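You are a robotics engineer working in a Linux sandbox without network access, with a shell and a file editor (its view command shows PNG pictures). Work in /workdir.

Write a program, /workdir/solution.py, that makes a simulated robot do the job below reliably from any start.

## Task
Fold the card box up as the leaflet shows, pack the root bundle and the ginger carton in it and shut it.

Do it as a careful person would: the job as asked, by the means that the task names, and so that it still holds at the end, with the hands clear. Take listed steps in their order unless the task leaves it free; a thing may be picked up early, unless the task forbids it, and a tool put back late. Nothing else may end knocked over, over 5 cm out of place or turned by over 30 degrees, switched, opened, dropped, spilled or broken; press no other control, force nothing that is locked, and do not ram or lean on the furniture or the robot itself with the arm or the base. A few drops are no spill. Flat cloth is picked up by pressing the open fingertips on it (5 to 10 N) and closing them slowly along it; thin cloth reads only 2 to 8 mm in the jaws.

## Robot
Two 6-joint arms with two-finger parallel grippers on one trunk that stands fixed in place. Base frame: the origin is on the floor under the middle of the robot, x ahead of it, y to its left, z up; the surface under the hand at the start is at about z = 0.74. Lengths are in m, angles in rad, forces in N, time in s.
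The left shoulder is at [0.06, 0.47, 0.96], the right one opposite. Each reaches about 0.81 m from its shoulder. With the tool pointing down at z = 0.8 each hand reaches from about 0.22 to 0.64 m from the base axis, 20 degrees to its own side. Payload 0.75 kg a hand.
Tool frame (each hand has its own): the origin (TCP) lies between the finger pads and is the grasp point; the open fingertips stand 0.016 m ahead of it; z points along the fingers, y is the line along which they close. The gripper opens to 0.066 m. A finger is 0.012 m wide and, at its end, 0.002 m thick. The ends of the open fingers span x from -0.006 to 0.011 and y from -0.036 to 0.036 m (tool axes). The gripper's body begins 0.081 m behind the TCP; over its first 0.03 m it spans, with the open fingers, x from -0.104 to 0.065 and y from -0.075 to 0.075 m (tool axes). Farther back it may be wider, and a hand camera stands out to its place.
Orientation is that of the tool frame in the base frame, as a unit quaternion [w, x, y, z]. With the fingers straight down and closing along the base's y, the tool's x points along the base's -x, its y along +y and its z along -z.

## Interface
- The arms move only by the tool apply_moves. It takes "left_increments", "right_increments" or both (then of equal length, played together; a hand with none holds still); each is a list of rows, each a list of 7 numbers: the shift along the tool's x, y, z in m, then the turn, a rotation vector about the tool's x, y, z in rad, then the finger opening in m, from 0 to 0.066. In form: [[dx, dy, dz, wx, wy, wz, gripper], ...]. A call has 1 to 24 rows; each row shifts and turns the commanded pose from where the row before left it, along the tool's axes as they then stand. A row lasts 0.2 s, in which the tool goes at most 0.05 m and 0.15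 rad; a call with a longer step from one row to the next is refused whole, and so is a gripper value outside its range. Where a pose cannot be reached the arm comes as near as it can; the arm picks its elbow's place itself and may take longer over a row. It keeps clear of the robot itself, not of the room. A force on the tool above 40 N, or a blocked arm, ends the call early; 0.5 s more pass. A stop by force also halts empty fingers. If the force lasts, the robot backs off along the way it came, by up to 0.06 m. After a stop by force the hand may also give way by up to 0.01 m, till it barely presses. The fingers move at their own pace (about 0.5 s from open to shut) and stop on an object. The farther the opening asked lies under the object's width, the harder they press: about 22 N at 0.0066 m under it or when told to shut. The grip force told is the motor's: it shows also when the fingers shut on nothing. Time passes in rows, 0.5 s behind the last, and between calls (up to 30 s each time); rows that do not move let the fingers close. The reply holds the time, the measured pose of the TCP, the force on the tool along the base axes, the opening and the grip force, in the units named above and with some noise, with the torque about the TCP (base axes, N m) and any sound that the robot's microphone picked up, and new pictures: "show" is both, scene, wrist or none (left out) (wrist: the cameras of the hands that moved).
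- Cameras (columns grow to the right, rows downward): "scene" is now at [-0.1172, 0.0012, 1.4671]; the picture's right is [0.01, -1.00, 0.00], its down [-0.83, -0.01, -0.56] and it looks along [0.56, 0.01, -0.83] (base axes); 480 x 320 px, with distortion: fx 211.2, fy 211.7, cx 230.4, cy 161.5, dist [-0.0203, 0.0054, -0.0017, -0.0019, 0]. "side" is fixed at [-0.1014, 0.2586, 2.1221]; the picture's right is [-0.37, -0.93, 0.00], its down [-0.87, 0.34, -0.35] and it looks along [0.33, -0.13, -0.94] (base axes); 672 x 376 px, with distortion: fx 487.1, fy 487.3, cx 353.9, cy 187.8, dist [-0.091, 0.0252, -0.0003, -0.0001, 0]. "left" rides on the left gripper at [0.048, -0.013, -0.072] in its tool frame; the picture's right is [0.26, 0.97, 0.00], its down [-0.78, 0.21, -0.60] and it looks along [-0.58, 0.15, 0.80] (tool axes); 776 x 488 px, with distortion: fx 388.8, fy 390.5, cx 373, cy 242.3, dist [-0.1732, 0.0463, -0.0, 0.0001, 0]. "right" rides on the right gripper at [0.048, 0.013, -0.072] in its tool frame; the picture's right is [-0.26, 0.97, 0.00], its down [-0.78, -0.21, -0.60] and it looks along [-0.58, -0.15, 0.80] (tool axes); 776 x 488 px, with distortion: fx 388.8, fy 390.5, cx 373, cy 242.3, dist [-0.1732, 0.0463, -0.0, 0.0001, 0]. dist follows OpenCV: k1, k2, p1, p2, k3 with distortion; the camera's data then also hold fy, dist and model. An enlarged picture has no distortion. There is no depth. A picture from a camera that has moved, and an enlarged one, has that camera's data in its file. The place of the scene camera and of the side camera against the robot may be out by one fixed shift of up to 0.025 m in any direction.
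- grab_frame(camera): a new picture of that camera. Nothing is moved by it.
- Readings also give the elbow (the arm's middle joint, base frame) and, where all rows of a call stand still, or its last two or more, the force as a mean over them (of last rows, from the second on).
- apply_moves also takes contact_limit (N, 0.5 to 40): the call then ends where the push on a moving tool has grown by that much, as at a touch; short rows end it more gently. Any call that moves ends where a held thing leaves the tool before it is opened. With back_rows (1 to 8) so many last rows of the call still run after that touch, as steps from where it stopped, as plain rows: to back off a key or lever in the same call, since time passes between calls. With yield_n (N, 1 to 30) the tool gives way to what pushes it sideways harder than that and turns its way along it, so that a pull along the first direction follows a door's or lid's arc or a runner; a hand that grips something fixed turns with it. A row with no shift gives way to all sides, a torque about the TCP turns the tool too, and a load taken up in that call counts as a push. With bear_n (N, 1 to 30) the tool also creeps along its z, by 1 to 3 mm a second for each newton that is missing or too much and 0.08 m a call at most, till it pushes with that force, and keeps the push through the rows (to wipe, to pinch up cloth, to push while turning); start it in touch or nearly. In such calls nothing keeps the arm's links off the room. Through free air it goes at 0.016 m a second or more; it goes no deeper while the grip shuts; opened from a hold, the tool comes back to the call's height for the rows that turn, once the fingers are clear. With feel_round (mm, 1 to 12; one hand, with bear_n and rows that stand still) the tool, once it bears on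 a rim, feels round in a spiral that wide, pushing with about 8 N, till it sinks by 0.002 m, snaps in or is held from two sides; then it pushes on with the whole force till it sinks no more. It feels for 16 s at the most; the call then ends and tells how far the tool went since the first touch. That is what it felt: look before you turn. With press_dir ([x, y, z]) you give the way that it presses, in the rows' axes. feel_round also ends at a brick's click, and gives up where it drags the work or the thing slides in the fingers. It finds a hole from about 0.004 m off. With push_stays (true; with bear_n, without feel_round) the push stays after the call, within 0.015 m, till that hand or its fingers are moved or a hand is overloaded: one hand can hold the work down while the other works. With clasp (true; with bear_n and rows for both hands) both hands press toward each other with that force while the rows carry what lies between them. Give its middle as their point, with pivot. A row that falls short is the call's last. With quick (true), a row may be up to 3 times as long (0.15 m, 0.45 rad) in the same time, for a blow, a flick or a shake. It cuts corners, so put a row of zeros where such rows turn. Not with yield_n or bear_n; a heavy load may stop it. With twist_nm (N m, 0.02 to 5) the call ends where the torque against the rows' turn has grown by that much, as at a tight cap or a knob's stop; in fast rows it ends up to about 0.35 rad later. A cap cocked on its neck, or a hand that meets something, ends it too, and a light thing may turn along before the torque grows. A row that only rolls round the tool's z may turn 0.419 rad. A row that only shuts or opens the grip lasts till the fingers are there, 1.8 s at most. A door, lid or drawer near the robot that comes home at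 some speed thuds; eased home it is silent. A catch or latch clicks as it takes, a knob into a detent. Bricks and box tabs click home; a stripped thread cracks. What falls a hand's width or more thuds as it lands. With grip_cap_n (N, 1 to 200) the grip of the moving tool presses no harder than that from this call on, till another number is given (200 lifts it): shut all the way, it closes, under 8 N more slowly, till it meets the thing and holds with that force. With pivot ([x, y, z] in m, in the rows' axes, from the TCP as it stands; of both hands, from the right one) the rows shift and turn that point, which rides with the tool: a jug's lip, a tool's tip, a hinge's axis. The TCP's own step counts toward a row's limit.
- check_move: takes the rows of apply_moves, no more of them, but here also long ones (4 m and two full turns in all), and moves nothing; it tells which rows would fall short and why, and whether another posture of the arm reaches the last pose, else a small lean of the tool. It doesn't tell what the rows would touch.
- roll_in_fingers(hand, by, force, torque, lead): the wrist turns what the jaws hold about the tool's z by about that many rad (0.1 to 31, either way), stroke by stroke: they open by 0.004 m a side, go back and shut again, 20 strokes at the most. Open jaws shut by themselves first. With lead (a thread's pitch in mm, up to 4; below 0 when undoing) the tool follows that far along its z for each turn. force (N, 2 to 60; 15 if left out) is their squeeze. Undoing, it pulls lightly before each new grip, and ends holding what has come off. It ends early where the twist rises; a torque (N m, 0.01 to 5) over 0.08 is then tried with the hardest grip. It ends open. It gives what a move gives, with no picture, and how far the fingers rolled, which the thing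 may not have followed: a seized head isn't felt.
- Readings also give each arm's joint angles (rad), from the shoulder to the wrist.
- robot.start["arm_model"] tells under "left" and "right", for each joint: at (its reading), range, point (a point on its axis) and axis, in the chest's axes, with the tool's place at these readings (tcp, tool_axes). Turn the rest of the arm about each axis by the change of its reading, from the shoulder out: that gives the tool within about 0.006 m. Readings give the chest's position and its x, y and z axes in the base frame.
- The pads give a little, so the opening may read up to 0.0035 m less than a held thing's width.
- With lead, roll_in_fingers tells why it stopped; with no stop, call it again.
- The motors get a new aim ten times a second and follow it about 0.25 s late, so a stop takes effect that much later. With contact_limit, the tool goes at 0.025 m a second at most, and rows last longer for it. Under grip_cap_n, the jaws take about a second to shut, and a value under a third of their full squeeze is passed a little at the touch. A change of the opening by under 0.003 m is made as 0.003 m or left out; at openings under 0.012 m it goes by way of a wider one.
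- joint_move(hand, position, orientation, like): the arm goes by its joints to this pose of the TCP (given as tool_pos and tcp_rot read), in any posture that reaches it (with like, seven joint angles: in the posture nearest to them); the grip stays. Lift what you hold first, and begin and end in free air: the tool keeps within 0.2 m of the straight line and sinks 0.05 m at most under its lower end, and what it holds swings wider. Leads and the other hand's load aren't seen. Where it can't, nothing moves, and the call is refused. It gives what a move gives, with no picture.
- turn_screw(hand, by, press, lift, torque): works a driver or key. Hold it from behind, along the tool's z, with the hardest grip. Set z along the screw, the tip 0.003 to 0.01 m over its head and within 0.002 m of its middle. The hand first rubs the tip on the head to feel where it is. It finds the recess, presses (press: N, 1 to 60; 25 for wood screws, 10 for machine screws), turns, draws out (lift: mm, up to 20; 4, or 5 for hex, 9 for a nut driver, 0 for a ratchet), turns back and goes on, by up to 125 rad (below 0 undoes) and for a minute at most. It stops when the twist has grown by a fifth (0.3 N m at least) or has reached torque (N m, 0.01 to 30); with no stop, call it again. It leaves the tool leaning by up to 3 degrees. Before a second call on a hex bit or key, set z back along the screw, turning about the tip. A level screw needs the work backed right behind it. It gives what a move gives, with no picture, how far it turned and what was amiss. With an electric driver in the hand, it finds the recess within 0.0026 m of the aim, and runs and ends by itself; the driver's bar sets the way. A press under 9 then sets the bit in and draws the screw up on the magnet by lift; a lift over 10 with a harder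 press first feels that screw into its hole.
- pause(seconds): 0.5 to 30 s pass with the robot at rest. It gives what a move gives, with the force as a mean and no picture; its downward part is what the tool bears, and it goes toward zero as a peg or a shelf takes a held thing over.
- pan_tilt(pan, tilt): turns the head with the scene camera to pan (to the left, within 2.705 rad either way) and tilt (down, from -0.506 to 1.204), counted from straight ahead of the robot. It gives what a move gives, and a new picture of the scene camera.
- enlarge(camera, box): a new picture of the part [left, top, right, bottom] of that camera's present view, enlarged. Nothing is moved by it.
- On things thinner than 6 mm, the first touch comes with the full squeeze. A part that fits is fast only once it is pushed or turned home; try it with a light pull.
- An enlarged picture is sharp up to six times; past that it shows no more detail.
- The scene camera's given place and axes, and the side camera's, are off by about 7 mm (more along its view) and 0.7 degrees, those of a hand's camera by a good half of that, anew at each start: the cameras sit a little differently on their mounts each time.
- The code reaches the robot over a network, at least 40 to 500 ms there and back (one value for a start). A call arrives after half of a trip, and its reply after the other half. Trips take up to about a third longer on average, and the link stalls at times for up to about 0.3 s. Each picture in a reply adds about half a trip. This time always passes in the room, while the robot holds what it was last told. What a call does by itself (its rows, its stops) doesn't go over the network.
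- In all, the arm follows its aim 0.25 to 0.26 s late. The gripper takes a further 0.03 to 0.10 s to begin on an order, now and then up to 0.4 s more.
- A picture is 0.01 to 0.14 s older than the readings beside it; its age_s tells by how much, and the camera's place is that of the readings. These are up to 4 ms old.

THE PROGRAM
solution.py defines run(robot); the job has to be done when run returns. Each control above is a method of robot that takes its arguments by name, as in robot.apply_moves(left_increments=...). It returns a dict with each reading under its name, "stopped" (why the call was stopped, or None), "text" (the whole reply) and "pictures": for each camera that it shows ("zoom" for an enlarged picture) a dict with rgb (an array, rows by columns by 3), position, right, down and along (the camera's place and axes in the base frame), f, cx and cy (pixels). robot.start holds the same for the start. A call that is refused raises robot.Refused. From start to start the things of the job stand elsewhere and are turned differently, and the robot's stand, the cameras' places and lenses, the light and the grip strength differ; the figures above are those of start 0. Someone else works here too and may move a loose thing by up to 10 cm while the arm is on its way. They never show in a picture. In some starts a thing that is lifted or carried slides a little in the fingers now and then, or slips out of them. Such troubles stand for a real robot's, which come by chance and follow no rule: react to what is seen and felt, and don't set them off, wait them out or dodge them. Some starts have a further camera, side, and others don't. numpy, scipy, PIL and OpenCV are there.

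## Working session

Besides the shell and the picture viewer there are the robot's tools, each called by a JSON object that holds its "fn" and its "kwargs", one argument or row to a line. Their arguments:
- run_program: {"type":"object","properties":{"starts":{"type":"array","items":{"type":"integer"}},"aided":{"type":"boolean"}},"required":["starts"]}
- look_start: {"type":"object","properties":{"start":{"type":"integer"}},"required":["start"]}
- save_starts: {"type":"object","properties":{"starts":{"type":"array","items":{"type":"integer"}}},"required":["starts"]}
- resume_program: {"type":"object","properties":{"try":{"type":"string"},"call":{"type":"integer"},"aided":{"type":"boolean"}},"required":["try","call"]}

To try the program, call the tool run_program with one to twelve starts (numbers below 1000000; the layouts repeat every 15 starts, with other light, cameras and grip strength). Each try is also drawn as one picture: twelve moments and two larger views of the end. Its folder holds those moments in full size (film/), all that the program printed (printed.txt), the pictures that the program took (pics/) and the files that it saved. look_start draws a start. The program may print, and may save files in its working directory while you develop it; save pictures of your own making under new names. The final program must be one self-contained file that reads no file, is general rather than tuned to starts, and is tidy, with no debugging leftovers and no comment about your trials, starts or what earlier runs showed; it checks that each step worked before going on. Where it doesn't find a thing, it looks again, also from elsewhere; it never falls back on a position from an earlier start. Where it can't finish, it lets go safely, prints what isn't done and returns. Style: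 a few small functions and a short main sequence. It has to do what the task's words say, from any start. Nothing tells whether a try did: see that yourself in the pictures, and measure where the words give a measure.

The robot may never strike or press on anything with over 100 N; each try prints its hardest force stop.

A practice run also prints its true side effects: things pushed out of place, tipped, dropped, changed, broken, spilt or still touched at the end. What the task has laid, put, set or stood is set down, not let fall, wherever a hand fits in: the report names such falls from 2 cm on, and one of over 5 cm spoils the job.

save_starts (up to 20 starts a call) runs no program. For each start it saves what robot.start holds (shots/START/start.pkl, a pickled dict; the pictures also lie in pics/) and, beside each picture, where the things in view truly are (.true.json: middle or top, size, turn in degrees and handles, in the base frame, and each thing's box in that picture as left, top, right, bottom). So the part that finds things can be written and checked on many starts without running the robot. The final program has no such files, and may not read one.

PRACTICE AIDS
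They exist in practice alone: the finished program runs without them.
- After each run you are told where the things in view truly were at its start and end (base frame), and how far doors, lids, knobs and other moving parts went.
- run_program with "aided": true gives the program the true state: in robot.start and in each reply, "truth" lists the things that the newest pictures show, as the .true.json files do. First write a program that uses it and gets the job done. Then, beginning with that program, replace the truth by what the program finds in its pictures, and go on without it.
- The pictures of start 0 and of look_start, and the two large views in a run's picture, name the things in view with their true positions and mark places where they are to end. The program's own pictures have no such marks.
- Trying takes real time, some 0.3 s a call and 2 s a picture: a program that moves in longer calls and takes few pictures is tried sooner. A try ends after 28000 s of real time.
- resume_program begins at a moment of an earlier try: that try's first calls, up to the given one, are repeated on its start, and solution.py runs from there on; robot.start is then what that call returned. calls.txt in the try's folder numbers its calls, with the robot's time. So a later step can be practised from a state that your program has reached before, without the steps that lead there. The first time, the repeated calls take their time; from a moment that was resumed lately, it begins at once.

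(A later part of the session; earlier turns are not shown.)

{"fn": "run_program", "kwargs": {
  "starts": [120,126,130,131,132,133,134,135,136,137,138,139],
  "aided": true
}}

```text
start 120: the program ran to its end; ended at 1029 s after 465 calls; force stops 0; side effects: none; picture: runs/062_start120/film.png
truly, at the start (base frame, m): card box middle [0.341, -0.044, 0.741], turned -34.0 degrees; root bundle middle [0.417, 0.337, 0.751], turned -37.0 degrees; card box inside top [0.342, -0.043, 0.743], turned -34.0 degrees; ginger carton middle [0.377, -0.327, 0.75], turned -145.0 degrees; card box right front ear middle [0.366, -0.186, 0.741], turned to -0.0 degrees (shut 90.0, open 0.0); card box wall top middle [0.269, -0.15, 0.741], turned to -0.0 degrees (shut 90.0, open 0.0); card box front wall middle [0.284, -0.128, 0.741], turned to -0.0 degrees (shut 90.0, open 0.0); card box left back ear middle [0.314, 0.095, 0.741], turned to 0.0 degrees (shut 90.0, open 0.0); card box inner wall middle [0.254, -0.173, 0.741], turned to 0.0 degrees (shut 90.0, open 0.0); card box left side middle [0.258, 0.012, 0.741], turned to -0.0 degrees (shut 90.0, open 0.0); card box right side middle [0.424, -0.101, 0.741], turned to -0.0 degrees (shut 90.0, open 0.0); card box back wall middle [0.397, 0.039, 0.741], turned to -0.0 degrees (shut 90.0, open 0.0); card box left lid wing middle [0.378, 0.171, 0.741], turned to 0.0 degrees (shut 90.0, open 0.0); card box left front ear middle [0.2, -0.073, 0.741], turned to -0.0 degrees (shut 90.0, open 0.0); card box lid middle [0.451, 0.118, 0.741], turned to 0.0 degrees (shut 90.0, open 0.0); card box right back ear middle [0.48, -0.018, 0.741], turned to 0.0 degrees (shut 90.0, open 0.0)
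truly, at the end (base frame, m): card box middle [0.445, 0.002, 0.741], turned 91.0 degrees; root bundle middle [0.442, 0.029, 0.754], turned 0.0 degrees; card box inside top [0.443, 0.002, 0.743], turned 91.0 degrees; ginger carton middle [0.437, -0.034, 0.753], turned -178.0 degrees
truly, parts that move: card box right front ear turns from 90 (shut) to 0 (open) degrees: -0 at the start, -27.9 to 150 on the way, 89.6 at the end; card box wall top turns from 90 (shut) to 0 (open) degrees: -0 at the start, -0 to 98.5 on the way, 81.7 at the end; card box front wall turns from 90 (shut) to 0 (open) degrees: -0 at the start, -0 to 90.7 on the way, 89.5 at the end; card box left back ear turns from 90 (shut) to 0 (open) degrees: 0 at the start, -11.9 to 149.1 on the way, 90 at the end; card box inner wall turns from 90 (shut) to 0 (open) degrees: 0 at the start, 0 to 107.9 on the way, 97.3 at the end; card box left side turns from 90 (shut) to 0 (open) degrees: -0 at the start, -0 to 140.3 on the way, 89.5 at the end; card box right side turns from 90 (shut) to 0 (open) degrees: -0 at the start, -0 to 146.4 on the way, 89.8 at the end; card box back wall turns from 90 (shut) to 0 (open) degrees: -0 at the start, -2.3 to 90.5 on the way, 90.5 at the end
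The box is folded, packed and shut.

start 126: the program ran to its end; ended at 1162 s after 434 calls; force stops 0; side effects: none; picture: runs/062_start126/film.png
truly, at the start (base frame, m): card box middle [0.327, 0.07, 0.741], turned -150.0 degrees; root bundle middle [0.342, 0.496, 0.751], turned -3.0 degrees; card box inside top [0.328, 0.068, 0.743], turned -150.0 degrees; ginger carton middle [0.462, -0.283, 0.75], turned 165.0 degrees; box leaflet middle [0.643, 0.408, 0.873], turned -93.0 degrees; card box right back ear middle [0.291, -0.067, 0.741], turned to 0.0 degrees (shut 90.0, open 0.0); card box right lid wing middle [0.349, -0.148, 0.741], turned to 0.0 degrees (shut 90.0, open 0.0); card box right side middle [0.24, 0.019, 0.741], turned to -0.0 degrees (shut 90.0, open 0.0); card box back wall middle [0.378, -0.017, 0.741], turned to -0.0 degrees (shut 90.0, open 0.0); card box lid middle [0.426, -0.1, 0.741], turned to 0.0 degrees (shut 90.0, open 0.0); card box left front ear middle [0.363, 0.209, 0.741], turned to -0.0 degrees (shut 90.0, open 0.0); card box right front ear middle [0.189, 0.108, 0.741], turned to -0.0 degrees (shut 90.0, open 0.0); card box left back ear middle [0.464, 0.033, 0.741], turned to 0.0 degrees (shut 90.0, open 0.0); card box lid flap middle [0.471, -0.179, 0.741], turned to 0.0 degrees (shut 90.0, open 0.0); card box left lid wing middle [0.505, -0.057, 0.741], turned to 0.0 degrees (shut 90.0, open 0.0); card box front wall middle [0.276, 0.157, 0.741], turned to -0.0 degrees (shut 90.0, open 0.0)
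truly, at the end (base frame, m): card box middle [0.44, -0.002, 0.741], turned 90.0 degrees; root bundle middle [0.434, 0.026, 0.754], turned -2.0 degrees; card box inside top [0.439, -0.002, 0.743], turned 90.0 degrees; ginger carton middle [0.433, -0.038, 0.753], turned 179.0 degrees; box leaflet middle [0.643, 0.408, 0.873], turned -93.0 degrees
truly, parts that move: card box right back ear turns from 90 (shut) to 0 (open) degrees: 0 at the start, -19.6 to 149 on the way, 89.8 at the end; card box right lid wing turns from 90 (shut) to 0 (open) degrees: 0 at the start, 0 to 103.8 on the way, 87.7 at the end; card box right side turns from 90 (shut) to 0 (open) degrees: -0 at the start, -0 to 143.1 on the way, 89.5 at the end; card box back wall turns from 90 (shut) to 0 (open) degrees: -0 at the start, -2.4 to 90.5 on the way, 90.4 at the end; card box lid turns from 90 (shut) to 0 (open) degrees: 0 at the start, -1.3 to 91.4 on the way, 91.4 at the end; card box left front ear turns from 90 (shut) to 0 (open) degrees: -0 at the start, -13.6 to 151.1 on the way, 89.6 at the end; card box right front ear turns from 90 (shut) to 0 (open) degrees: -0 at the start, -19.6 to 151 on the way, 89.6 at the end; card box left back ear turns from 90 (shut) to 0 (open) degrees: 0 at the start, -13.6 to 147.7 on the way, 89.8 at the end
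The box is folded, packed and shut.

start 130: the program ran to its end; ended at 1040 s after 462 calls; force stops 0; side effects: none; picture: runs/062_start130/film.png
truly, at the start (base frame, m): card box middle [0.457, -0.029, 0.741], turned -163.0 degrees; root bundle middle [0.342, 0.324, 0.751], turned 21.0 degrees; card box inside top [0.457, -0.031, 0.743], turned -163.0 degrees; ginger carton middle [0.592, -0.373, 0.75], turned 58.0 degrees; card box right lid wing middle [0.43, -0.246, 0.741], turned to 0.0 degrees (shut 90.0, open 0.0); card box lid middle [0.516, -0.217, 0.741], turned to 0.0 degrees (shut 90.0, open 0.0); card box right back ear middle [0.391, -0.155, 0.741], turned to 0.0 degrees (shut 90.0, open 0.0); card box inner wall middle [0.411, 0.119, 0.741], turned to 0.0 degrees (shut 90.0, open 0.0); card box back wall middle [0.487, -0.125, 0.741], turned to -0.0 degrees (shut 90.0, open 0.0); card box right front ear middle [0.33, 0.038, 0.741], turned to -0.0 degrees (shut 90.0, open 0.0); card box wall top middle [0.419, 0.093, 0.741], turned to -0.0 degrees (shut 90.0, open 0.0); card box lid flap middle [0.543, -0.303, 0.741], turned to 0.0 degrees (shut 90.0, open 0.0); card box front wall middle [0.427, 0.067, 0.741], turned to -0.0 degrees (shut 90.0, open 0.0); card box left lid wing middle [0.603, -0.192, 0.741], turned to 0.0 degrees (shut 90.0, open 0.0); card box right side middle [0.361, -0.059, 0.741], turned to -0.0 degrees (shut 90.0, open 0.0); card box left back ear middle [0.583, -0.095, 0.741], turned to 0.0 degrees (shut 90.0, open 0.0)
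truly, at the end (base frame, m): card box middle [0.439, -0.003, 0.741], turned 90.0 degrees; root bundle middle [0.434, 0.025, 0.754], turned -1.0 degrees; card box inside top [0.437, -0.003, 0.743], turned 90.0 degrees; ginger carton middle [0.43, -0.038, 0.753], turned 1.0 degrees
truly, parts that move: card box right lid wing turns from 90 (shut) to 0 (open) degrees: 0 at the start, 0 to 111 on the way, 87.8 at the end; card box lid turns from 90 (shut) to 0 (open) degrees: 0 at the start, -1 to 92.7 on the way, 92.7 at the end; card box right back ear turns from 90 (shut) to 0 (open) degrees: 0 at the start, -21.6 to 150.1 on the way, 90 at the end; card box inner wall turns from 90 (shut) to 0 (open) degrees: 0 at the start, 0 to 109.3 on the way, 98.6 at the end; card box back wall turns from 90 (shut) to 0 (open) degrees: -0 at the start, -2 to 90.5 on the way, 90.5 at the end; card box right front ear turns from 90 (shut) to 0 (open) degrees: -0 at the start, -21.6 to 151.4 on the way, 89.6 at the end; card box wall top turns from 90 (shut) to 0 (open) degrees: -0 at the start, -0 to 98.4 on the way, 80.5 at the end; card box lid flap turns from 90 (shut) to 0 (open) degrees: 0 at the start, 0 to 172 on the way, 103.5 at the end
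The box is folded, packed and shut.

start 131: the program ran to its end; ended at 1040 s after 473 calls; force stops 0; side effects: none; picture: runs/062_start131/film.png
truly, at the start (base frame, m): card box middle [0.377, 0.064, 0.741], turned 26.0 degrees; root bundle middle [0.38, 0.434, 0.751], turned -105.0 degrees; card box inside top [0.376, 0.066, 0.743], turned 26.0 degrees; ginger carton middle [0.513, -0.336, 0.75], turned -149.0 degrees; card box left front ear middle [0.331, -0.072, 0.741], turned to -0.0 degrees (shut 90.0, open 0.0); card box inner wall middle [0.444, -0.075, 0.741], turned to 0.0 degrees (shut 90.0, open 0.0); card box wall top middle [0.433, -0.051, 0.741], turned to -0.0 degrees (shut 90.0, open 0.0); card box back wall middle [0.333, 0.155, 0.741], turned to -0.0 degrees (shut 90.0, open 0.0); card box right back ear middle [0.424, 0.198, 0.741], turned to 0.0 degrees (shut 90.0, open 0.0); card box right lid wing middle [0.372, 0.283, 0.741], turned to 0.0 degrees (shut 90.0, open 0.0); card box front wall middle [0.421, -0.026, 0.741], turned to -0.0 degrees (shut 90.0, open 0.0); card box lid middle [0.292, 0.241, 0.741], turned to 0.0 degrees (shut 90.0, open 0.0); card box left side middle [0.286, 0.021, 0.741], turned to -0.0 degrees (shut 90.0, open 0.0); card box left lid wing middle [0.209, 0.205, 0.741], turned to 0.0 degrees (shut 90.0, open 0.0); card box lid flap middle [0.252, 0.323, 0.741], turned to 0.0 degrees (shut 90.0, open 0.0); card box right side middle [0.468, 0.108, 0.741], turned to -0.0 degrees (shut 90.0, open 0.0)
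truly, at the end (base frame, m): card box middle [0.44, -0.002, 0.741], turned 91.0 degrees; root bundle middle [0.437, 0.024, 0.754], turned 178.0 degrees; card box inside top [0.438, -0.002, 0.743], turned 91.0 degrees; ginger carton middle [0.43, -0.04, 0.753], turned -179.0 degrees; box leaflet middle [0.606, 0.383, 0.873], turned -89.0 degrees
truly, parts that move: card box left front ear turns from 90 (shut) to 0 (open) degrees: -0 at the start, -23 to 152.3 on the way, 89.6 at the end; card box inner wall turns from 90 (shut) to 0 (open) degrees: 0 at the start, 0 to 105.5 on the way, 97.7 at the end; card box wall top turns from 90 (shut) to 0 (open) degrees: -0 at the start, -0.1 to 98.5 on the way, 81.3 at the end; card box back wall turns from 90 (shut) to 0 (open) degrees: -0 at the start, -2.2 to 90.5 on the way, 90.4 at the end; card box right back ear turns from 90 (shut) to 0 (open) degrees: 0 at the start, -21.3 to 147.9 on the way, 89.9 at the end; card box right lid wing turns from 90 (shut) to 0 (open) degrees: 0 at the start, 0 to 108.4 on the way, 87.9 at the end; card box front wall turns from 90 (shut) to 0 (open) degrees: -0 at the start, -0 to 90.7 on the way, 89.5 at the end; card box lid turns from 90 (shut) to 0 (open) degrees: 0 at the start, -1.1 to 92.7 on the way, 92.7 at the end
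The box is folded, packed and shut.

start 132: the program ran to its end; ended at 1126 s after 447 calls; force stops 0; side effects: none; picture: runs/062_start132/film.png
truly, at the start (base frame, m): card box middle [0.343, -0.003, 0.741], turned -110.0 degrees; root bundle middle [0.362, 0.239, 0.751], turned -68.0 degrees; card box inside top [0.344, -0.004, 0.743], turned -110.0 degrees; ginger carton middle [0.372, -0.256, 0.75], turned -83.0 degrees; card box right side middle [0.308, -0.097, 0.741], turned to -0.0 degrees (shut 90.0, open 0.0); card box right back ear middle [0.402, -0.132, 0.741], turned to 0.0 degrees (shut 90.0, open 0.0); card box left front ear middle [0.282, 0.127, 0.741], turned to -0.0 degrees (shut 90.0, open 0.0); card box front wall middle [0.248, 0.032, 0.741], turned to -0.0 degrees (shut 90.0, open 0.0); card box wall top middle [0.223, 0.042, 0.741], turned to -0.0 degrees (shut 90.0, open 0.0); card box inner wall middle [0.197, 0.051, 0.741], turned to 0.0 degrees (shut 90.0, open 0.0); card box right front ear middle [0.212, -0.061, 0.741], turned to -0.0 degrees (shut 90.0, open 0.0); card box left side middle [0.378, 0.091, 0.741], turned to -0.0 degrees (shut 90.0, open 0.0); card box back wall middle [0.437, -0.038, 0.741], turned to -0.0 degrees (shut 90.0, open 0.0); card box right lid wing middle [0.498, -0.157, 0.741], turned to 0.0 degrees (shut 90.0, open 0.0); card box lid middle [0.527, -0.072, 0.741], turned to 0.0 degrees (shut 90.0, open 0.0); card box left back ear middle [0.472, 0.056, 0.741], turned to 0.0 degrees (shut 90.0, open 0.0)
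truly, at the end (base frame, m): card box middle [0.435, 0.006, 0.741], turned 89.0 degrees; root bundle middle [0.43, 0.034, 0.754], turned -3.0 degrees; card box inside top [0.433, 0.006, 0.743], turned 89.0 degrees; ginger carton middle [0.428, -0.031, 0.753], turned 179.0 degrees
truly, parts that move: card box right side turns from 90 (shut) to 0 (open) degrees: -0 at the start, -0 to 142.6 on the way, 89.7 at the end; card box right back ear turns from 90 (shut) to 0 (open) degrees: 0 at the start, -18.2 to 148.2 on the way, 90 at the end; card box left front ear turns from 90 (shut) to 0 (open) degrees: -0 at the start, -12.2 to 151.3 on the way, 89.6 at the end; card box front wall turns from 90 (shut) to 0 (open) degrees: -0 at the start, -0.2 to 90.9 on the way, 89.5 at the end; card box wall top turns from 90 (shut) to 0 (open) degrees: -0 at the start, -0 to 98.7 on the way, 80.3 at the end; card box inner wall turns from 90 (shut) to 0 (open) degrees: 0 at the start, 0 to 110 on the way, 98.7 at the end; card box right front ear turns from 90 (shut) to 0 (open) degrees: -0 at the start, -18.2 to 151.4 on the way, 89.6 at the end; card box left side turns from 90 (shut) to 0 (open) degrees: -0 at the start, -0 to 140.4 on the way, 89.5 at the end
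The box is folded, packed and shut.

start 133: the program ran to its end; ended at 1039 s after 461 calls; force stops 1, the hardest at 40 N; side effects: none; picture: runs/062_start133/film.png
truly, at the start (base frame, m): card box middle [0.285, 0.094, 0.741], turned -97.0 degrees; root bundle middle [0.488, 0.332, 0.751], turned 52.0 degrees; card box inside top [0.287, 0.093, 0.743], turned -97.0 degrees; ginger carton middle [0.369, -0.083, 0.75], turned -7.0 degrees; card box left back ear middle [0.397, 0.181, 0.741], turned to 0.0 degrees (shut 90.0, open 0.0); card box right side middle [0.273, -0.006, 0.741], turned to -0.0 degrees (shut 90.0, open 0.0); card box left side middle [0.297, 0.194, 0.741], turned to -0.0 degrees (shut 90.0, open 0.0); card box right back ear middle [0.373, -0.018, 0.741], turned to 0.0 degrees (shut 90.0, open 0.0); card box left lid wing middle [0.494, 0.16, 0.741], turned to 0.0 degrees (shut 90.0, open 0.0); card box right front ear middle [0.172, 0.006, 0.741], turned to -0.0 degrees (shut 90.0, open 0.0); card box back wall middle [0.385, 0.082, 0.741], turned to -0.0 degrees (shut 90.0, open 0.0); card box front wall middle [0.185, 0.106, 0.741], turned to -0.0 degrees (shut 90.0, open 0.0); card box left front ear middle [0.196, 0.206, 0.741], turned to -0.0 degrees (shut 90.0, open 0.0); card box right lid wing middle [0.472, -0.02, 0.741], turned to 0.0 degrees (shut 90.0, open 0.0); card box lid middle [0.48, 0.07, 0.741], turned to 0.0 degrees (shut 90.0, open 0.0); box leaflet middle [0.706, 0.438, 0.873], turned -90.0 degrees
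truly, at the end (base frame, m): card box middle [0.431, -0.006, 0.741], turned 91.0 degrees; root bundle middle [0.425, 0.021, 0.754], turned 1.0 degrees; card box inside top [0.429, -0.006, 0.743], turned 91.0 degrees; ginger carton middle [0.422, -0.042, 0.753], turned 0.0 degrees
truly, parts that move: card box left back ear turns from 90 (shut) to 0 (open) degrees: 0 at the start, -13.8 to 149.9 on the way, 90 at the end; card box right side turns from 90 (shut) to 0 (open) degrees: -0 at the start, -0.2 to 143.3 on the way, 89.9 at the end; card box left side turns from 90 (shut) to 0 (open) degrees: -0 at the start, -0 to 141.2 on the way, 89.5 at the end; card box right back ear turns from 90 (shut) to 0 (open) degrees: 0 at the start, -20.2 to 148.4 on the way, 90 at the end; card box left lid wing turns from 90 (shut) to 0 (open) degrees: 0 at the start, 0 to 93.9 on the way, 87.8 at the end; card box right front ear turns from 90 (shut) to 0 (open) degrees: -0 at the start, -20.2 to 150.8 on the way, 89.6 at the end; card box back wall turns from 90 (shut) to 0 (open) degrees: -0 at the start, -2.7 to 90.5 on the way, 90.5 at the end; card box front wall turns from 90 (shut) to 0 (open) degrees: -0 at the start, -0 to 90.8 on the way, 89.5 at the end
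Trouble: stopped in row 1 (left hand): the force on the tool passed its limit at 40 N (the readings are from after the stop); the commanded pose is now the measured one
The side- stands at only 5 degrees.
The box is folded, packed and shut.

start 134: the program ran to its end; ended at 1070 s after 465 calls; force stops 0; side effects: none; picture: runs/062_start134/film.png
truly, at the start (base frame, m): card box middle [0.401, 0.038, 0.741], turned 8.0 degrees; root bundle middle [0.316, 0.432, 0.751], turned -160.0 degrees; card box inside top [0.401, 0.039, 0.743], turned 8.0 degrees; ginger carton middle [0.449, -0.339, 0.75], turned -29.0 degrees; card box inner wall middle [0.423, -0.116, 0.741], turned to 0.0 degrees (shut 90.0, open 0.0); card box wall top middle [0.419, -0.089, 0.741], turned to -0.0 degrees (shut 90.0, open 0.0); card box front wall middle [0.416, -0.062, 0.741], turned to -0.0 degrees (shut 90.0, open 0.0); card box left front ear middle [0.316, -0.078, 0.741], turned to -0.0 degrees (shut 90.0, open 0.0); card box right front ear middle [0.515, -0.049, 0.741], turned to -0.0 degrees (shut 90.0, open 0.0); card box left side middle [0.302, 0.023, 0.741], turned to -0.0 degrees (shut 90.0, open 0.0); card box right side middle [0.501, 0.052, 0.741], turned to -0.0 degrees (shut 90.0, open 0.0); card box left back ear middle [0.288, 0.123, 0.741], turned to 0.0 degrees (shut 90.0, open 0.0); card box back wall middle [0.387, 0.137, 0.741], turned to -0.0 degrees (shut 90.0, open 0.0); card box left lid wing middle [0.284, 0.222, 0.741], turned to 0.0 degrees (shut 90.0, open 0.0); card box lid middle [0.374, 0.232, 0.741], turned to 0.0 degrees (shut 90.0, open 0.0); card box right back ear middle [0.487, 0.151, 0.741], turned to 0.0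 degrees (shut 90.0, open 0.0)
truly, at the end (base frame, m): card box middle [0.438, 0.004, 0.741], turned 91.0 degrees; root bundle middle [0.432, 0.031, 0.754], turned -180.0 degrees; card box inside top [0.436, 0.004, 0.743], turned 91.0 degrees; ginger carton middle [0.431, -0.032, 0.753], turned 0.0 degrees; box leaflet middle [0.6, 0.38, 0.873], turned -81.0 degrees
truly, parts that move: card box inner wall turns from 90 (shut) to 0 (open) degrees: 0 at the start, 0 to 109.3 on the way, 98.7 at the end; card box wall top turns from 90 (shut) to 0 (open) degrees: -0 at the start, -0 to 98.9 on the way, 80.3 at the end; card box front wall turns from 90 (shut) to 0 (open) degrees: -0 at the start, -0.6 to 90.9 on the way, 89.5 at the end; card box left front ear turns from 90 (shut) to 0 (open) degrees: -0 at the start, -17.9 to 149.8 on the way, 89.6 at the end; card box right front ear turns from 90 (shut) to 0 (open) degrees: -0 at the start, -14.6 to 148.7 on the way, 89.6 at the end; card box left side turns from 90 (shut) to 0 (open) degrees: -0 at the start, -0 to 142.5 on the way, 89.9 at the end; card box right side turns from 90 (shut) to 0 (open) degrees: -0 at the start, -0 to 141.5 on the way, 89.6 at the end; card box left back ear turns from 90 (shut) to 0 (open) degrees: 0 at the start, -17.9 to 150.8 on the way, 90 at the end
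The box is folded, packed and shut.

start 135: the program ran to its end; ended at 1094 s after 499 calls; force stops 0; side effects: none; picture: runs/062_start135/film.png
truly, at the start (base frame, m): card box middle [0.341, -0.045, 0.741], turned -34.0 degrees; root bundle middle [0.417, 0.337, 0.751], turned -37.0 degrees; card box inside top [0.342, -0.043, 0.743], turned -34.0 degrees; ginger carton middle [0.377, -0.328, 0.75], turned -145.0 degrees; card box right front ear middle [0.366, -0.186, 0.741], turned to -0.0 degrees (shut 90.0, open 0.0); card box front wall middle [0.284, -0.128, 0.741], turned to -0.0 degrees (shut 90.0, open 0.0); card box wall top middle [0.269, -0.151, 0.741], turned to -0.0 degrees (shut 90.0, open 0.0); card box inner wall middle [0.253, -0.173, 0.741], turned to 0.0 degrees (shut 90.0, open 0.0); card box right side middle [0.424, -0.101, 0.741], turned to -0.0 degrees (shut 90.0, open 0.0); card box left front ear middle [0.2, -0.073, 0.741], turned to -0.0 degrees (shut 90.0, open 0.0); card box left back ear middle [0.314, 0.095, 0.741], turned to 0.0 degrees (shut 90.0, open 0.0); card box left side middle [0.258, 0.012, 0.741], turned to -0.0 degrees (shut 90.0, open 0.0); card box back wall middle [0.397, 0.039, 0.741], turned to -0.0 degrees (shut 90.0, open 0.0); card box left lid wing middle [0.378, 0.171, 0.741], turned to 0.0 degrees (shut 90.0, open 0.0); card box right back ear middle [0.48, -0.018, 0.741], turned to 0.0 degrees (shut 90.0, open 0.0); card box lid middle [0.451, 0.118, 0.741], turned to 0.0 degrees (shut 90.0, open 0.0)
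truly, at the end (base frame, m): card box middle [0.445, 0.001, 0.741], turned 91.0 degrees; root bundle middle [0.439, 0.03, 0.754], turned -1.0 degrees; card box inside top [0.443, 0.001, 0.743], turned 91.0 degrees; ginger carton middle [0.436, -0.035, 0.753], turned -179.0 degrees
truly, parts that move: card box right front ear turns from 90 (shut) to 0 (open) degrees: -0 at the start, -21.9 to 150.5 on the way, 89.6 at the end; card box front wall turns from 90 (shut) to 0 (open) degrees: -0 at the start, -0 to 90.8 on the way, 89.5 at the end; card box wall top turns from 90 (shut) to 0 (open) degrees: -0 at the start, -0 to 98.5 on the way, 81.7 at the end; card box inner wall turns from 90 (shut) to 0 (open) degrees: 0 at the start, 0 to 106.4 on the way, 97.4 at the end; card box right side turns from 90 (shut) to 0 (open) degrees: -0 at the start, -0 to 143.9 on the way, 89.8 at the end; card box left front ear turns from 90 (shut) to 0 (open) degrees: -0 at the start, -13.2 to 151.9 on the way, 89.6 at the end; card box left back ear turns from 90 (shut) to 0 (open) degrees: 0 at the start, -13.1 to 150.3 on the way, 90 at the end; card box left side turns from 90 (shut) to 0 (open) degrees: -0 at the start, -0.1 to 140.8 on the way, 91.1 at the end
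Trouble: the item does not go into the box
The box is folded, packed and shut.

start 136: the program ran to its end; ended at 1142 s after 462 calls; force stops 0; side effects: none; picture: runs/062_start136/film.png
truly, at the start (base frame, m): card box middle [0.344, -0.172, 0.741], turned -18.0 degrees; root bundle middle [0.353, 0.226, 0.751], turned -121.0 degrees; card box inside top [0.345, -0.171, 0.743], turned -18.0 degrees; ginger carton middle [0.346, -0.404, 0.75], turned 20.0 degrees; card box left lid wing middle [0.321, 0.045, 0.741], turned to 0.0 degrees (shut 90.0, open 0.0); card box lid middle [0.405, 0.014, 0.741], turned to 0.0 degrees (shut 90.0, open 0.0); card box back wall middle [0.376, -0.077, 0.741], turned to -0.0 degrees (shut 90.0, open 0.0); card box left back ear middle [0.28, -0.046, 0.741], turned to 0.0 degrees (shut 90.0, open 0.0); card box lid flap middle [0.434, 0.1, 0.741], turned to 0.0 degrees (shut 90.0, open 0.0); card box right lid wing middle [0.492, -0.011, 0.741], turned to 0.0 degrees (shut 90.0, open 0.0); card box right back ear middle [0.471, -0.108, 0.741], turned to 0.0 degrees (shut 90.0, open 0.0); card box left side middle [0.249, -0.141, 0.741], turned to -0.0 degrees (shut 90.0, open 0.0); card box inner wall middle [0.296, -0.32, 0.741], turned to 0.0 degrees (shut 90.0, open 0.0); card box wall top middle [0.304, -0.294, 0.741], turned to -0.0 degrees (shut 90.0, open 0.0); card box front wall middle [0.313, -0.268, 0.741], turned to -0.0 degrees (shut 90.0, open 0.0); card box right front ear middle [0.408, -0.301, 0.741], turned to -0.0 degrees (shut 90.0, open 0.0)
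truly, at the end (base frame, m): card box middle [0.449, 0.004, 0.741], turned 89.0 degrees; root bundle middle [0.445, 0.031, 0.754], turned -3.0 degrees; card box inside top [0.447, 0.004, 0.743], turned 89.0 degrees; ginger carton middle [0.439, -0.033, 0.753], turned -1.0 degrees
truly, parts that move: card box left lid wing turns from 90 (shut) to 0 (open) degrees: 0 at the start, -0.1 to 98.2 on the way, 87.8 at the end; card box lid turns from 90 (shut) to 0 (open) degrees: 0 at the start, -1 to 92.7 on the way, 92.7 at the end; card box back wall turns from 90 (shut) to 0 (open) degrees: -0 at the start, -2 to 90.5 on the way, 90.5 at the end; card box left back ear turns from 90 (shut) to 0 (open) degrees: 0 at the start, -18.8 to 147.2 on the way, 90 at the end; card box lid flap turns from 90 (shut) to 0 (open) degrees: 0 at the start, 0 to 172 on the way, 103.5 at the end; card box right lid wing turns from 90 (shut) to 0 (open) degrees: 0 at the start, 0 to 101.9 on the way, 87.8 at the end; card box right back ear turns from 90 (shut) to 0 (open) degrees: 0 at the start, -11.8 to 148.4 on the way, 90 at the end; card box left side turns from 90 (shut) to 0 (open) degrees: -0 at the start, -0 to 142.8 on the way, 89.6 at the end
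Trouble: the item is no longer under the fingers
The box is folded, packed and shut.

start 137: the program ran to its end; ended at 1075 s after 469 calls; force stops 0; side effects: none; picture: runs/062_start137/film.png
truly, at the start (base frame, m): card box middle [0.499, 0.013, 0.741], turned 9.0 degrees; root bundle middle [0.47, 0.422, 0.751], turned -89.0 degrees; card box inside top [0.499, 0.015, 0.743], turned 9.0 degrees; ginger carton middle [0.331, -0.305, 0.75], turned 144.0 degrees; card box left front ear middle [0.416, -0.104, 0.741], turned to -0.0 degrees (shut 90.0, open 0.0); card box wall top middle [0.52, -0.113, 0.741], turned to -0.0 degrees (shut 90.0, open 0.0); card box inner wall middle [0.524, -0.14, 0.741], turned to 0.0 degrees (shut 90.0, open 0.0); card box front wall middle [0.515, -0.086, 0.741], turned to -0.0 degrees (shut 90.0, open 0.0); card box left side middle [0.4, -0.003, 0.741], turned to -0.0 degrees (shut 90.0, open 0.0); card box left lid wing middle [0.377, 0.195, 0.741], turned to 0.0 degrees (shut 90.0, open 0.0); card box left back ear middle [0.383, 0.096, 0.741], turned to 0.0 degrees (shut 90.0, open 0.0); card box right front ear middle [0.615, -0.072, 0.741], turned to -0.0 degrees (shut 90.0, open 0.0); card box lid middle [0.467, 0.207, 0.741], turned to 0.0 degrees (shut 90.0, open 0.0); card box back wall middle [0.482, 0.112, 0.741], turned to -0.0 degrees (shut 90.0, open 0.0); card box right side middle [0.598, 0.029, 0.741], turned to -0.0 degrees (shut 90.0, open 0.0); card box lid flap middle [0.452, 0.296, 0.741], turned to 0.0 degrees (shut 90.0, open 0.0)
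truly, at the end (base frame, m): card box middle [0.442, -0.002, 0.741], turned 90.0 degrees; root bundle middle [0.435, 0.025, 0.754], turned -1.0 degrees; card box inside top [0.44, -0.002, 0.743], turned 90.0 degrees; ginger carton middle [0.429, -0.039, 0.753], turned 179.0 degrees
truly, parts that move: card box left front ear turns from 90 (shut) to 0 (open) degrees: -0 at the start, -10.9 to 152.5 on the way, 89.6 at the end; card box wall top turns from 90 (shut) to 0 (open) degrees: -0 at the start, -0.1 to 98.5 on the way, 80.4 at the end; card box inner wall turns from 90 (shut) to 0 (open) degrees: 0 at the start, 0 to 107 on the way, 98.7 at the end; card box front wall turns from 90 (shut) to 0 (open) degrees: -0 at the start, -0 to 90.8 on the way, 89.5 at the end; card box left side turns from 90 (shut) to 0 (open) degrees: -0 at the start, -0 to 139.8 on the way, 89.5 at the end; card box left lid wing turns from 90 (shut) to 0 (open) degrees: 0 at the start, -0.1 to 97.8 on the way, 87.8 at the end; card box left back ear turns from 90 (shut) to 0 (open) degrees: 0 at the start, -10.9 to 150.3 on the way, 90 at the end; card box right front ear turns from 90 (shut) to 0 (open) degrees: -0 at the start, -22.6 to 150.7 on the way, 89.6 at the end
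The box is folded, packed and shut.

start 138: the program ran to its end; ended at 1024 s after 451 calls; force stops 0; side effects: none; picture: runs/062_start138/film.png
truly, at the start (base frame, m): card box middle [0.312, -0.006, 0.741], turned -72.0 degrees; root bundle middle [0.394, 0.244, 0.751], turned -130.0 degrees; card box inside top [0.313, -0.005, 0.743], turned -72.0 degrees; ginger carton middle [0.518, -0.225, 0.75], turned 176.0 degrees; card box right side middle [0.342, -0.101, 0.741], turned to -0.0 degrees (shut 90.0, open 0.0); card box right front ear middle [0.245, -0.133, 0.741], turned to -0.0 degrees (shut 90.0, open 0.0); card box right back ear middle [0.438, -0.071, 0.741], turned to 0.0 degrees (shut 90.0, open 0.0); card box left back ear middle [0.376, 0.121, 0.741], turned to 0.0 degrees (shut 90.0, open 0.0); card box left side middle [0.281, 0.09, 0.741], turned to -0.0 degrees (shut 90.0, open 0.0); card box back wall middle [0.407, 0.025, 0.741], turned to -0.0 degrees (shut 90.0, open 0.0); card box left lid wing middle [0.474, 0.141, 0.741], turned to 0.0 degrees (shut 90.0, open 0.0); card box left front ear middle [0.183, 0.059, 0.741], turned to -0.0 degrees (shut 90.0, open 0.0); card box front wall middle [0.216, -0.036, 0.741], turned to -0.0 degrees (shut 90.0, open 0.0); card box wall top middle [0.19, -0.045, 0.741], turned to -0.0 degrees (shut 90.0, open 0.0); card box right lid wing middle [0.529, -0.031, 0.741], turned to 0.0 degrees (shut 90.0, open 0.0); card box lid middle [0.498, 0.054, 0.741], turned to 0.0 degrees (shut 90.0, open 0.0)
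truly, at the end (base frame, m): card box middle [0.436, 0.0, 0.741], turned 91.0 degrees; root bundle middle [0.433, 0.027, 0.754], turned 178.0 degrees; card box inside top [0.435, 0.0, 0.743], turned 91.0 degrees; ginger carton middle [0.427, -0.036, 0.753], turned -180.0 degrees; box leaflet middle [0.654, 0.437, 0.873], turned -86.0 degrees
truly, parts that move: card box right side turns from 90 (shut) to 0 (open) degrees: -0 at the start, -0.1 to 143.5 on the way, 89.9 at the end; card box right front ear turns from 90 (shut) to 0 (open) degrees: -0 at the start, -20.8 to 150.1 on the way, 89.6 at the end; card box right back ear turns from 90 (shut) to 0 (open) degrees: 0 at the start, -20.8 to 147.5 on the way, 90 at the end; card box left back ear turns from 90 (shut) to 0 (open) degrees: 0 at the start, -17 to 149.7 on the way, 90 at the end; card box left side turns from 90 (shut) to 0 (open) degrees: -0 at the start, -0 to 142.2 on the way, 89.4 at the end; card box back wall turns from 90 (shut) to 0 (open) degrees: -0 at the start, -2.3 to 90.5 on the way, 90.5 at the end; card box left lid wing turns from 90 (shut) to 0 (open) degrees: 0 at the start, 0 to 97.7 on the way, 87.7 at the end; card box left front ear turns from 90 (shut) to 0 (open) degrees: -0 at the start, -17 to 150.9 on the way, 89.6 at the end
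The box is folded, packed and shut.

start 139: the program ran to its end; ended at 1082 s after 494 calls; force stops 0; side effects: none; picture: runs/062_start139/film.png
truly, at the start (base frame, m): card box middle [0.39, -0.046, 0.741], turned 149.0 degrees; root bundle middle [0.448, 0.329, 0.751], turned -25.0 degrees; card box inside top [0.39, -0.047, 0.743], turned 149.0 degrees; ginger carton middle [0.389, -0.373, 0.75], turned 39.0 degrees; card box right front ear middle [0.358, 0.094, 0.741], turned to -0.0 degrees (shut 90.0, open 0.0); card box right side middle [0.304, 0.006, 0.741], turned to -0.0 degrees (shut 90.0, open 0.0); card box front wall middle [0.443, 0.04, 0.741], turned to -0.0 degrees (shut 90.0, open 0.0); card box wall top middle [0.457, 0.064, 0.741], turned to -0.0 degrees (shut 90.0, open 0.0); card box inner wall middle [0.471, 0.087, 0.741], turned to 0.0 degrees (shut 90.0, open 0.0); card box left lid wing middle [0.364, -0.263, 0.741], turned to 0.0 degrees (shut 90.0, open 0.0); card box left back ear middle [0.424, -0.184, 0.741], turned to 0.0 degrees (shut 90.0, open 0.0); card box lid middle [0.289, -0.214, 0.741], turned to 0.0 degrees (shut 90.0, open 0.0); card box back wall middle [0.338, -0.132, 0.741], turned to -0.0 degrees (shut 90.0, open 0.0); card box right back ear middle [0.253, -0.08, 0.741], turned to 0.0 degrees (shut 90.0, open 0.0); card box left side middle [0.477, -0.098, 0.741], turned to -0.0 degrees (shut 90.0, open 0.0); card box left front ear middle [0.53, -0.011, 0.741], turned to -0.0 degrees (shut 90.0, open 0.0)
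truly, at the end (base frame, m): card box middle [0.445, -0.008, 0.741], turned 90.0 degrees; root bundle middle [0.439, 0.019, 0.754], turned 0.0 degrees; card box inside top [0.443, -0.008, 0.743], turned 90.0 degrees; ginger carton middle [0.439, -0.044, 0.753], turned 0.0 degrees
truly, parts that move: card box right front ear turns from 90 (shut) to 0 (open) degrees: -0 at the start, -22.8 to 148.4 on the way, 89.6 at the end; card box right side turns from 90 (shut) to 0 (open) degrees: -0 at the start, -0.1 to 144.3 on the way, 90.4 at the end; card box front wall turns from 90 (shut) to 0 (open) degrees: -0 at the start, -0 to 90.8 on the way, 89.5 at the end; card box wall top turns from 90 (shut) to 0 (open) degrees: -0 at the start, -0.2 to 98.8 on the way, 81.1 at the end; card box inner wall turns from 90 (shut) to 0 (open) degrees: 0 at the start, 0 to 109.4 on the way, 98 at the end; card box left lid wing turns from 90 (shut) to 0 (open) degrees: 0 at the start, 0 to 109.2 on the way, 87.8 at the end; card box left back ear turns from 90 (shut) to 0 (open) degrees: 0 at the start, -14.5 to 151.4 on the way, 89.9 at the end; card box lid turns from 90 (shut) to 0 (open) degrees: 0 at the start, -1.2 to 92.7 on the way, 92.7 at the end
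The box is folded, packed and shut.
```

```bash
cd /workdir; ls dev; ls runs | tail -30
```

```text
a_base.py
b.sh
b_rig.py
bak
c_vis.py
d1.py
d_box.py
dbg.py
dry.py
e0.py
e1.py
e10.py
e11.py
e12.py
e13.py
e14.py
e15.py
e16.py
e17.py
e18.py
e19.py
e2.py
e20.py
e21.py
e22.py
e23.py
e24.py
e25.py
e25d.py
e26.py
e27.py
e28.py
e29.py
e3.py
e4.py
e5.py
e6.py
e7.py
e8.py
e9.py
e_see.py
ends.py
f_place.py
final.py
final_052.txt
g_fold.py
geom.py
h_front.py
h_items.py
h_lid.py
h_steps.py
head.txt
kfit.py
l.sh
lib.py
lib0.py
lk.py
mask_left.png
mask_right.png
mk.sh
mont.py
off.py
old
old_f_place.txt
old_g_fold.txt
opt.py
p.sh
pnp.py
pnp14.pkl
poses.json
rect.py
reg_blank.py
reg_items.py
reg_looks.py
sub.py
t1.py
t2.py
t3.py
t4.py
t5.py
t6.py
t7.py
t8.py
t9.py
v1
vis0.py
053_start117
053_start118
054_start107
055_start107
056_start107
057_start118
057_start119
057_start120
057_start121
057_start122
057_start123
057_start124
057_start125
057_start126
057_start127
057_start128
057_start129
061_start119
062_start120
062_start126
062_start130
062_start131
062_start132
062_start133
062_start134
062_start135
062_start136
062_start137
062_start138
062_start139
```

```bash
cd /workdir; grep -B8 -A5 STOPPED runs/062_start133/log.txt | cut -c1-260; echo ------; cat runs/062_start135/printed.txt | cut -c1-260; cat dev/l.sh
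```

```text
touch #110 r err [ 0.3 -0.6  1.2] F [  9. -10.  14.] w 65.1 
under #111 r err [ 1.8  0.3 -1.7] F [  5.  -2. -11.] w 66.0 rs=10
sweep #112 r err [ 1.3 -0.4  0.1] F [ 17. -10.  14.] w 65.6 rs=138 rbe=-5 rfe=-5
free #115  rs=85 rbe=-8 rfe=-8
nipped #123 l err [-1.6 -0.9 -1.6] F [-8. -4. 20.] w 58.0 
raised #124 l err [-1.8 -1.  -1.9] F [-14.  -8.  18.] w 57.6 ls=11
raised #126 l err [-1.2 -0.4 -1.8] F [-14.  -6.  17.] w 57.0 ls=16
raised #128 l err [-0.9 -0.1 -2.1] F [-14.  -5.  18.] w 56.2 ls=24
   STOPPED 129 stopped in row 1 (left hand): the force on the tool passed its limit at 40 N (the readings are from after the stop); the commanded pose is now the mea
Trouble: stopped in row 1 (left hand): the force on the tool passed its limit at 40 N (the readings are from after the stop); the commanded pose is now the measured one
The side- stands at only 5 degrees.
nipped #140 l err [-0.7 -0.3 -1.7] F [-5. -2.  8.] w 56.8 ls=6
raised #141 l err [-1.4  0.2 -1.9] F [-14.  -6.  17.] w 53.7 ls=16
free #143  ls=7
------
Trouble: the item does not go into the box
The box is folded, packed and shut.
#!/bin/bash
# l.sh RUN : key events of each try of a run
for d in /workdir/runs/$1*; do echo "=== $(basename $d)"; grep "LOOK.*BAD\|Trouble\|STOPPED\|^The \|Stopped\|^calib\|OFF\|Error" $d/log.txt | grep -v "stopped in row . (left hand): the held thing" | cut -c1-${2:-150}; done
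```

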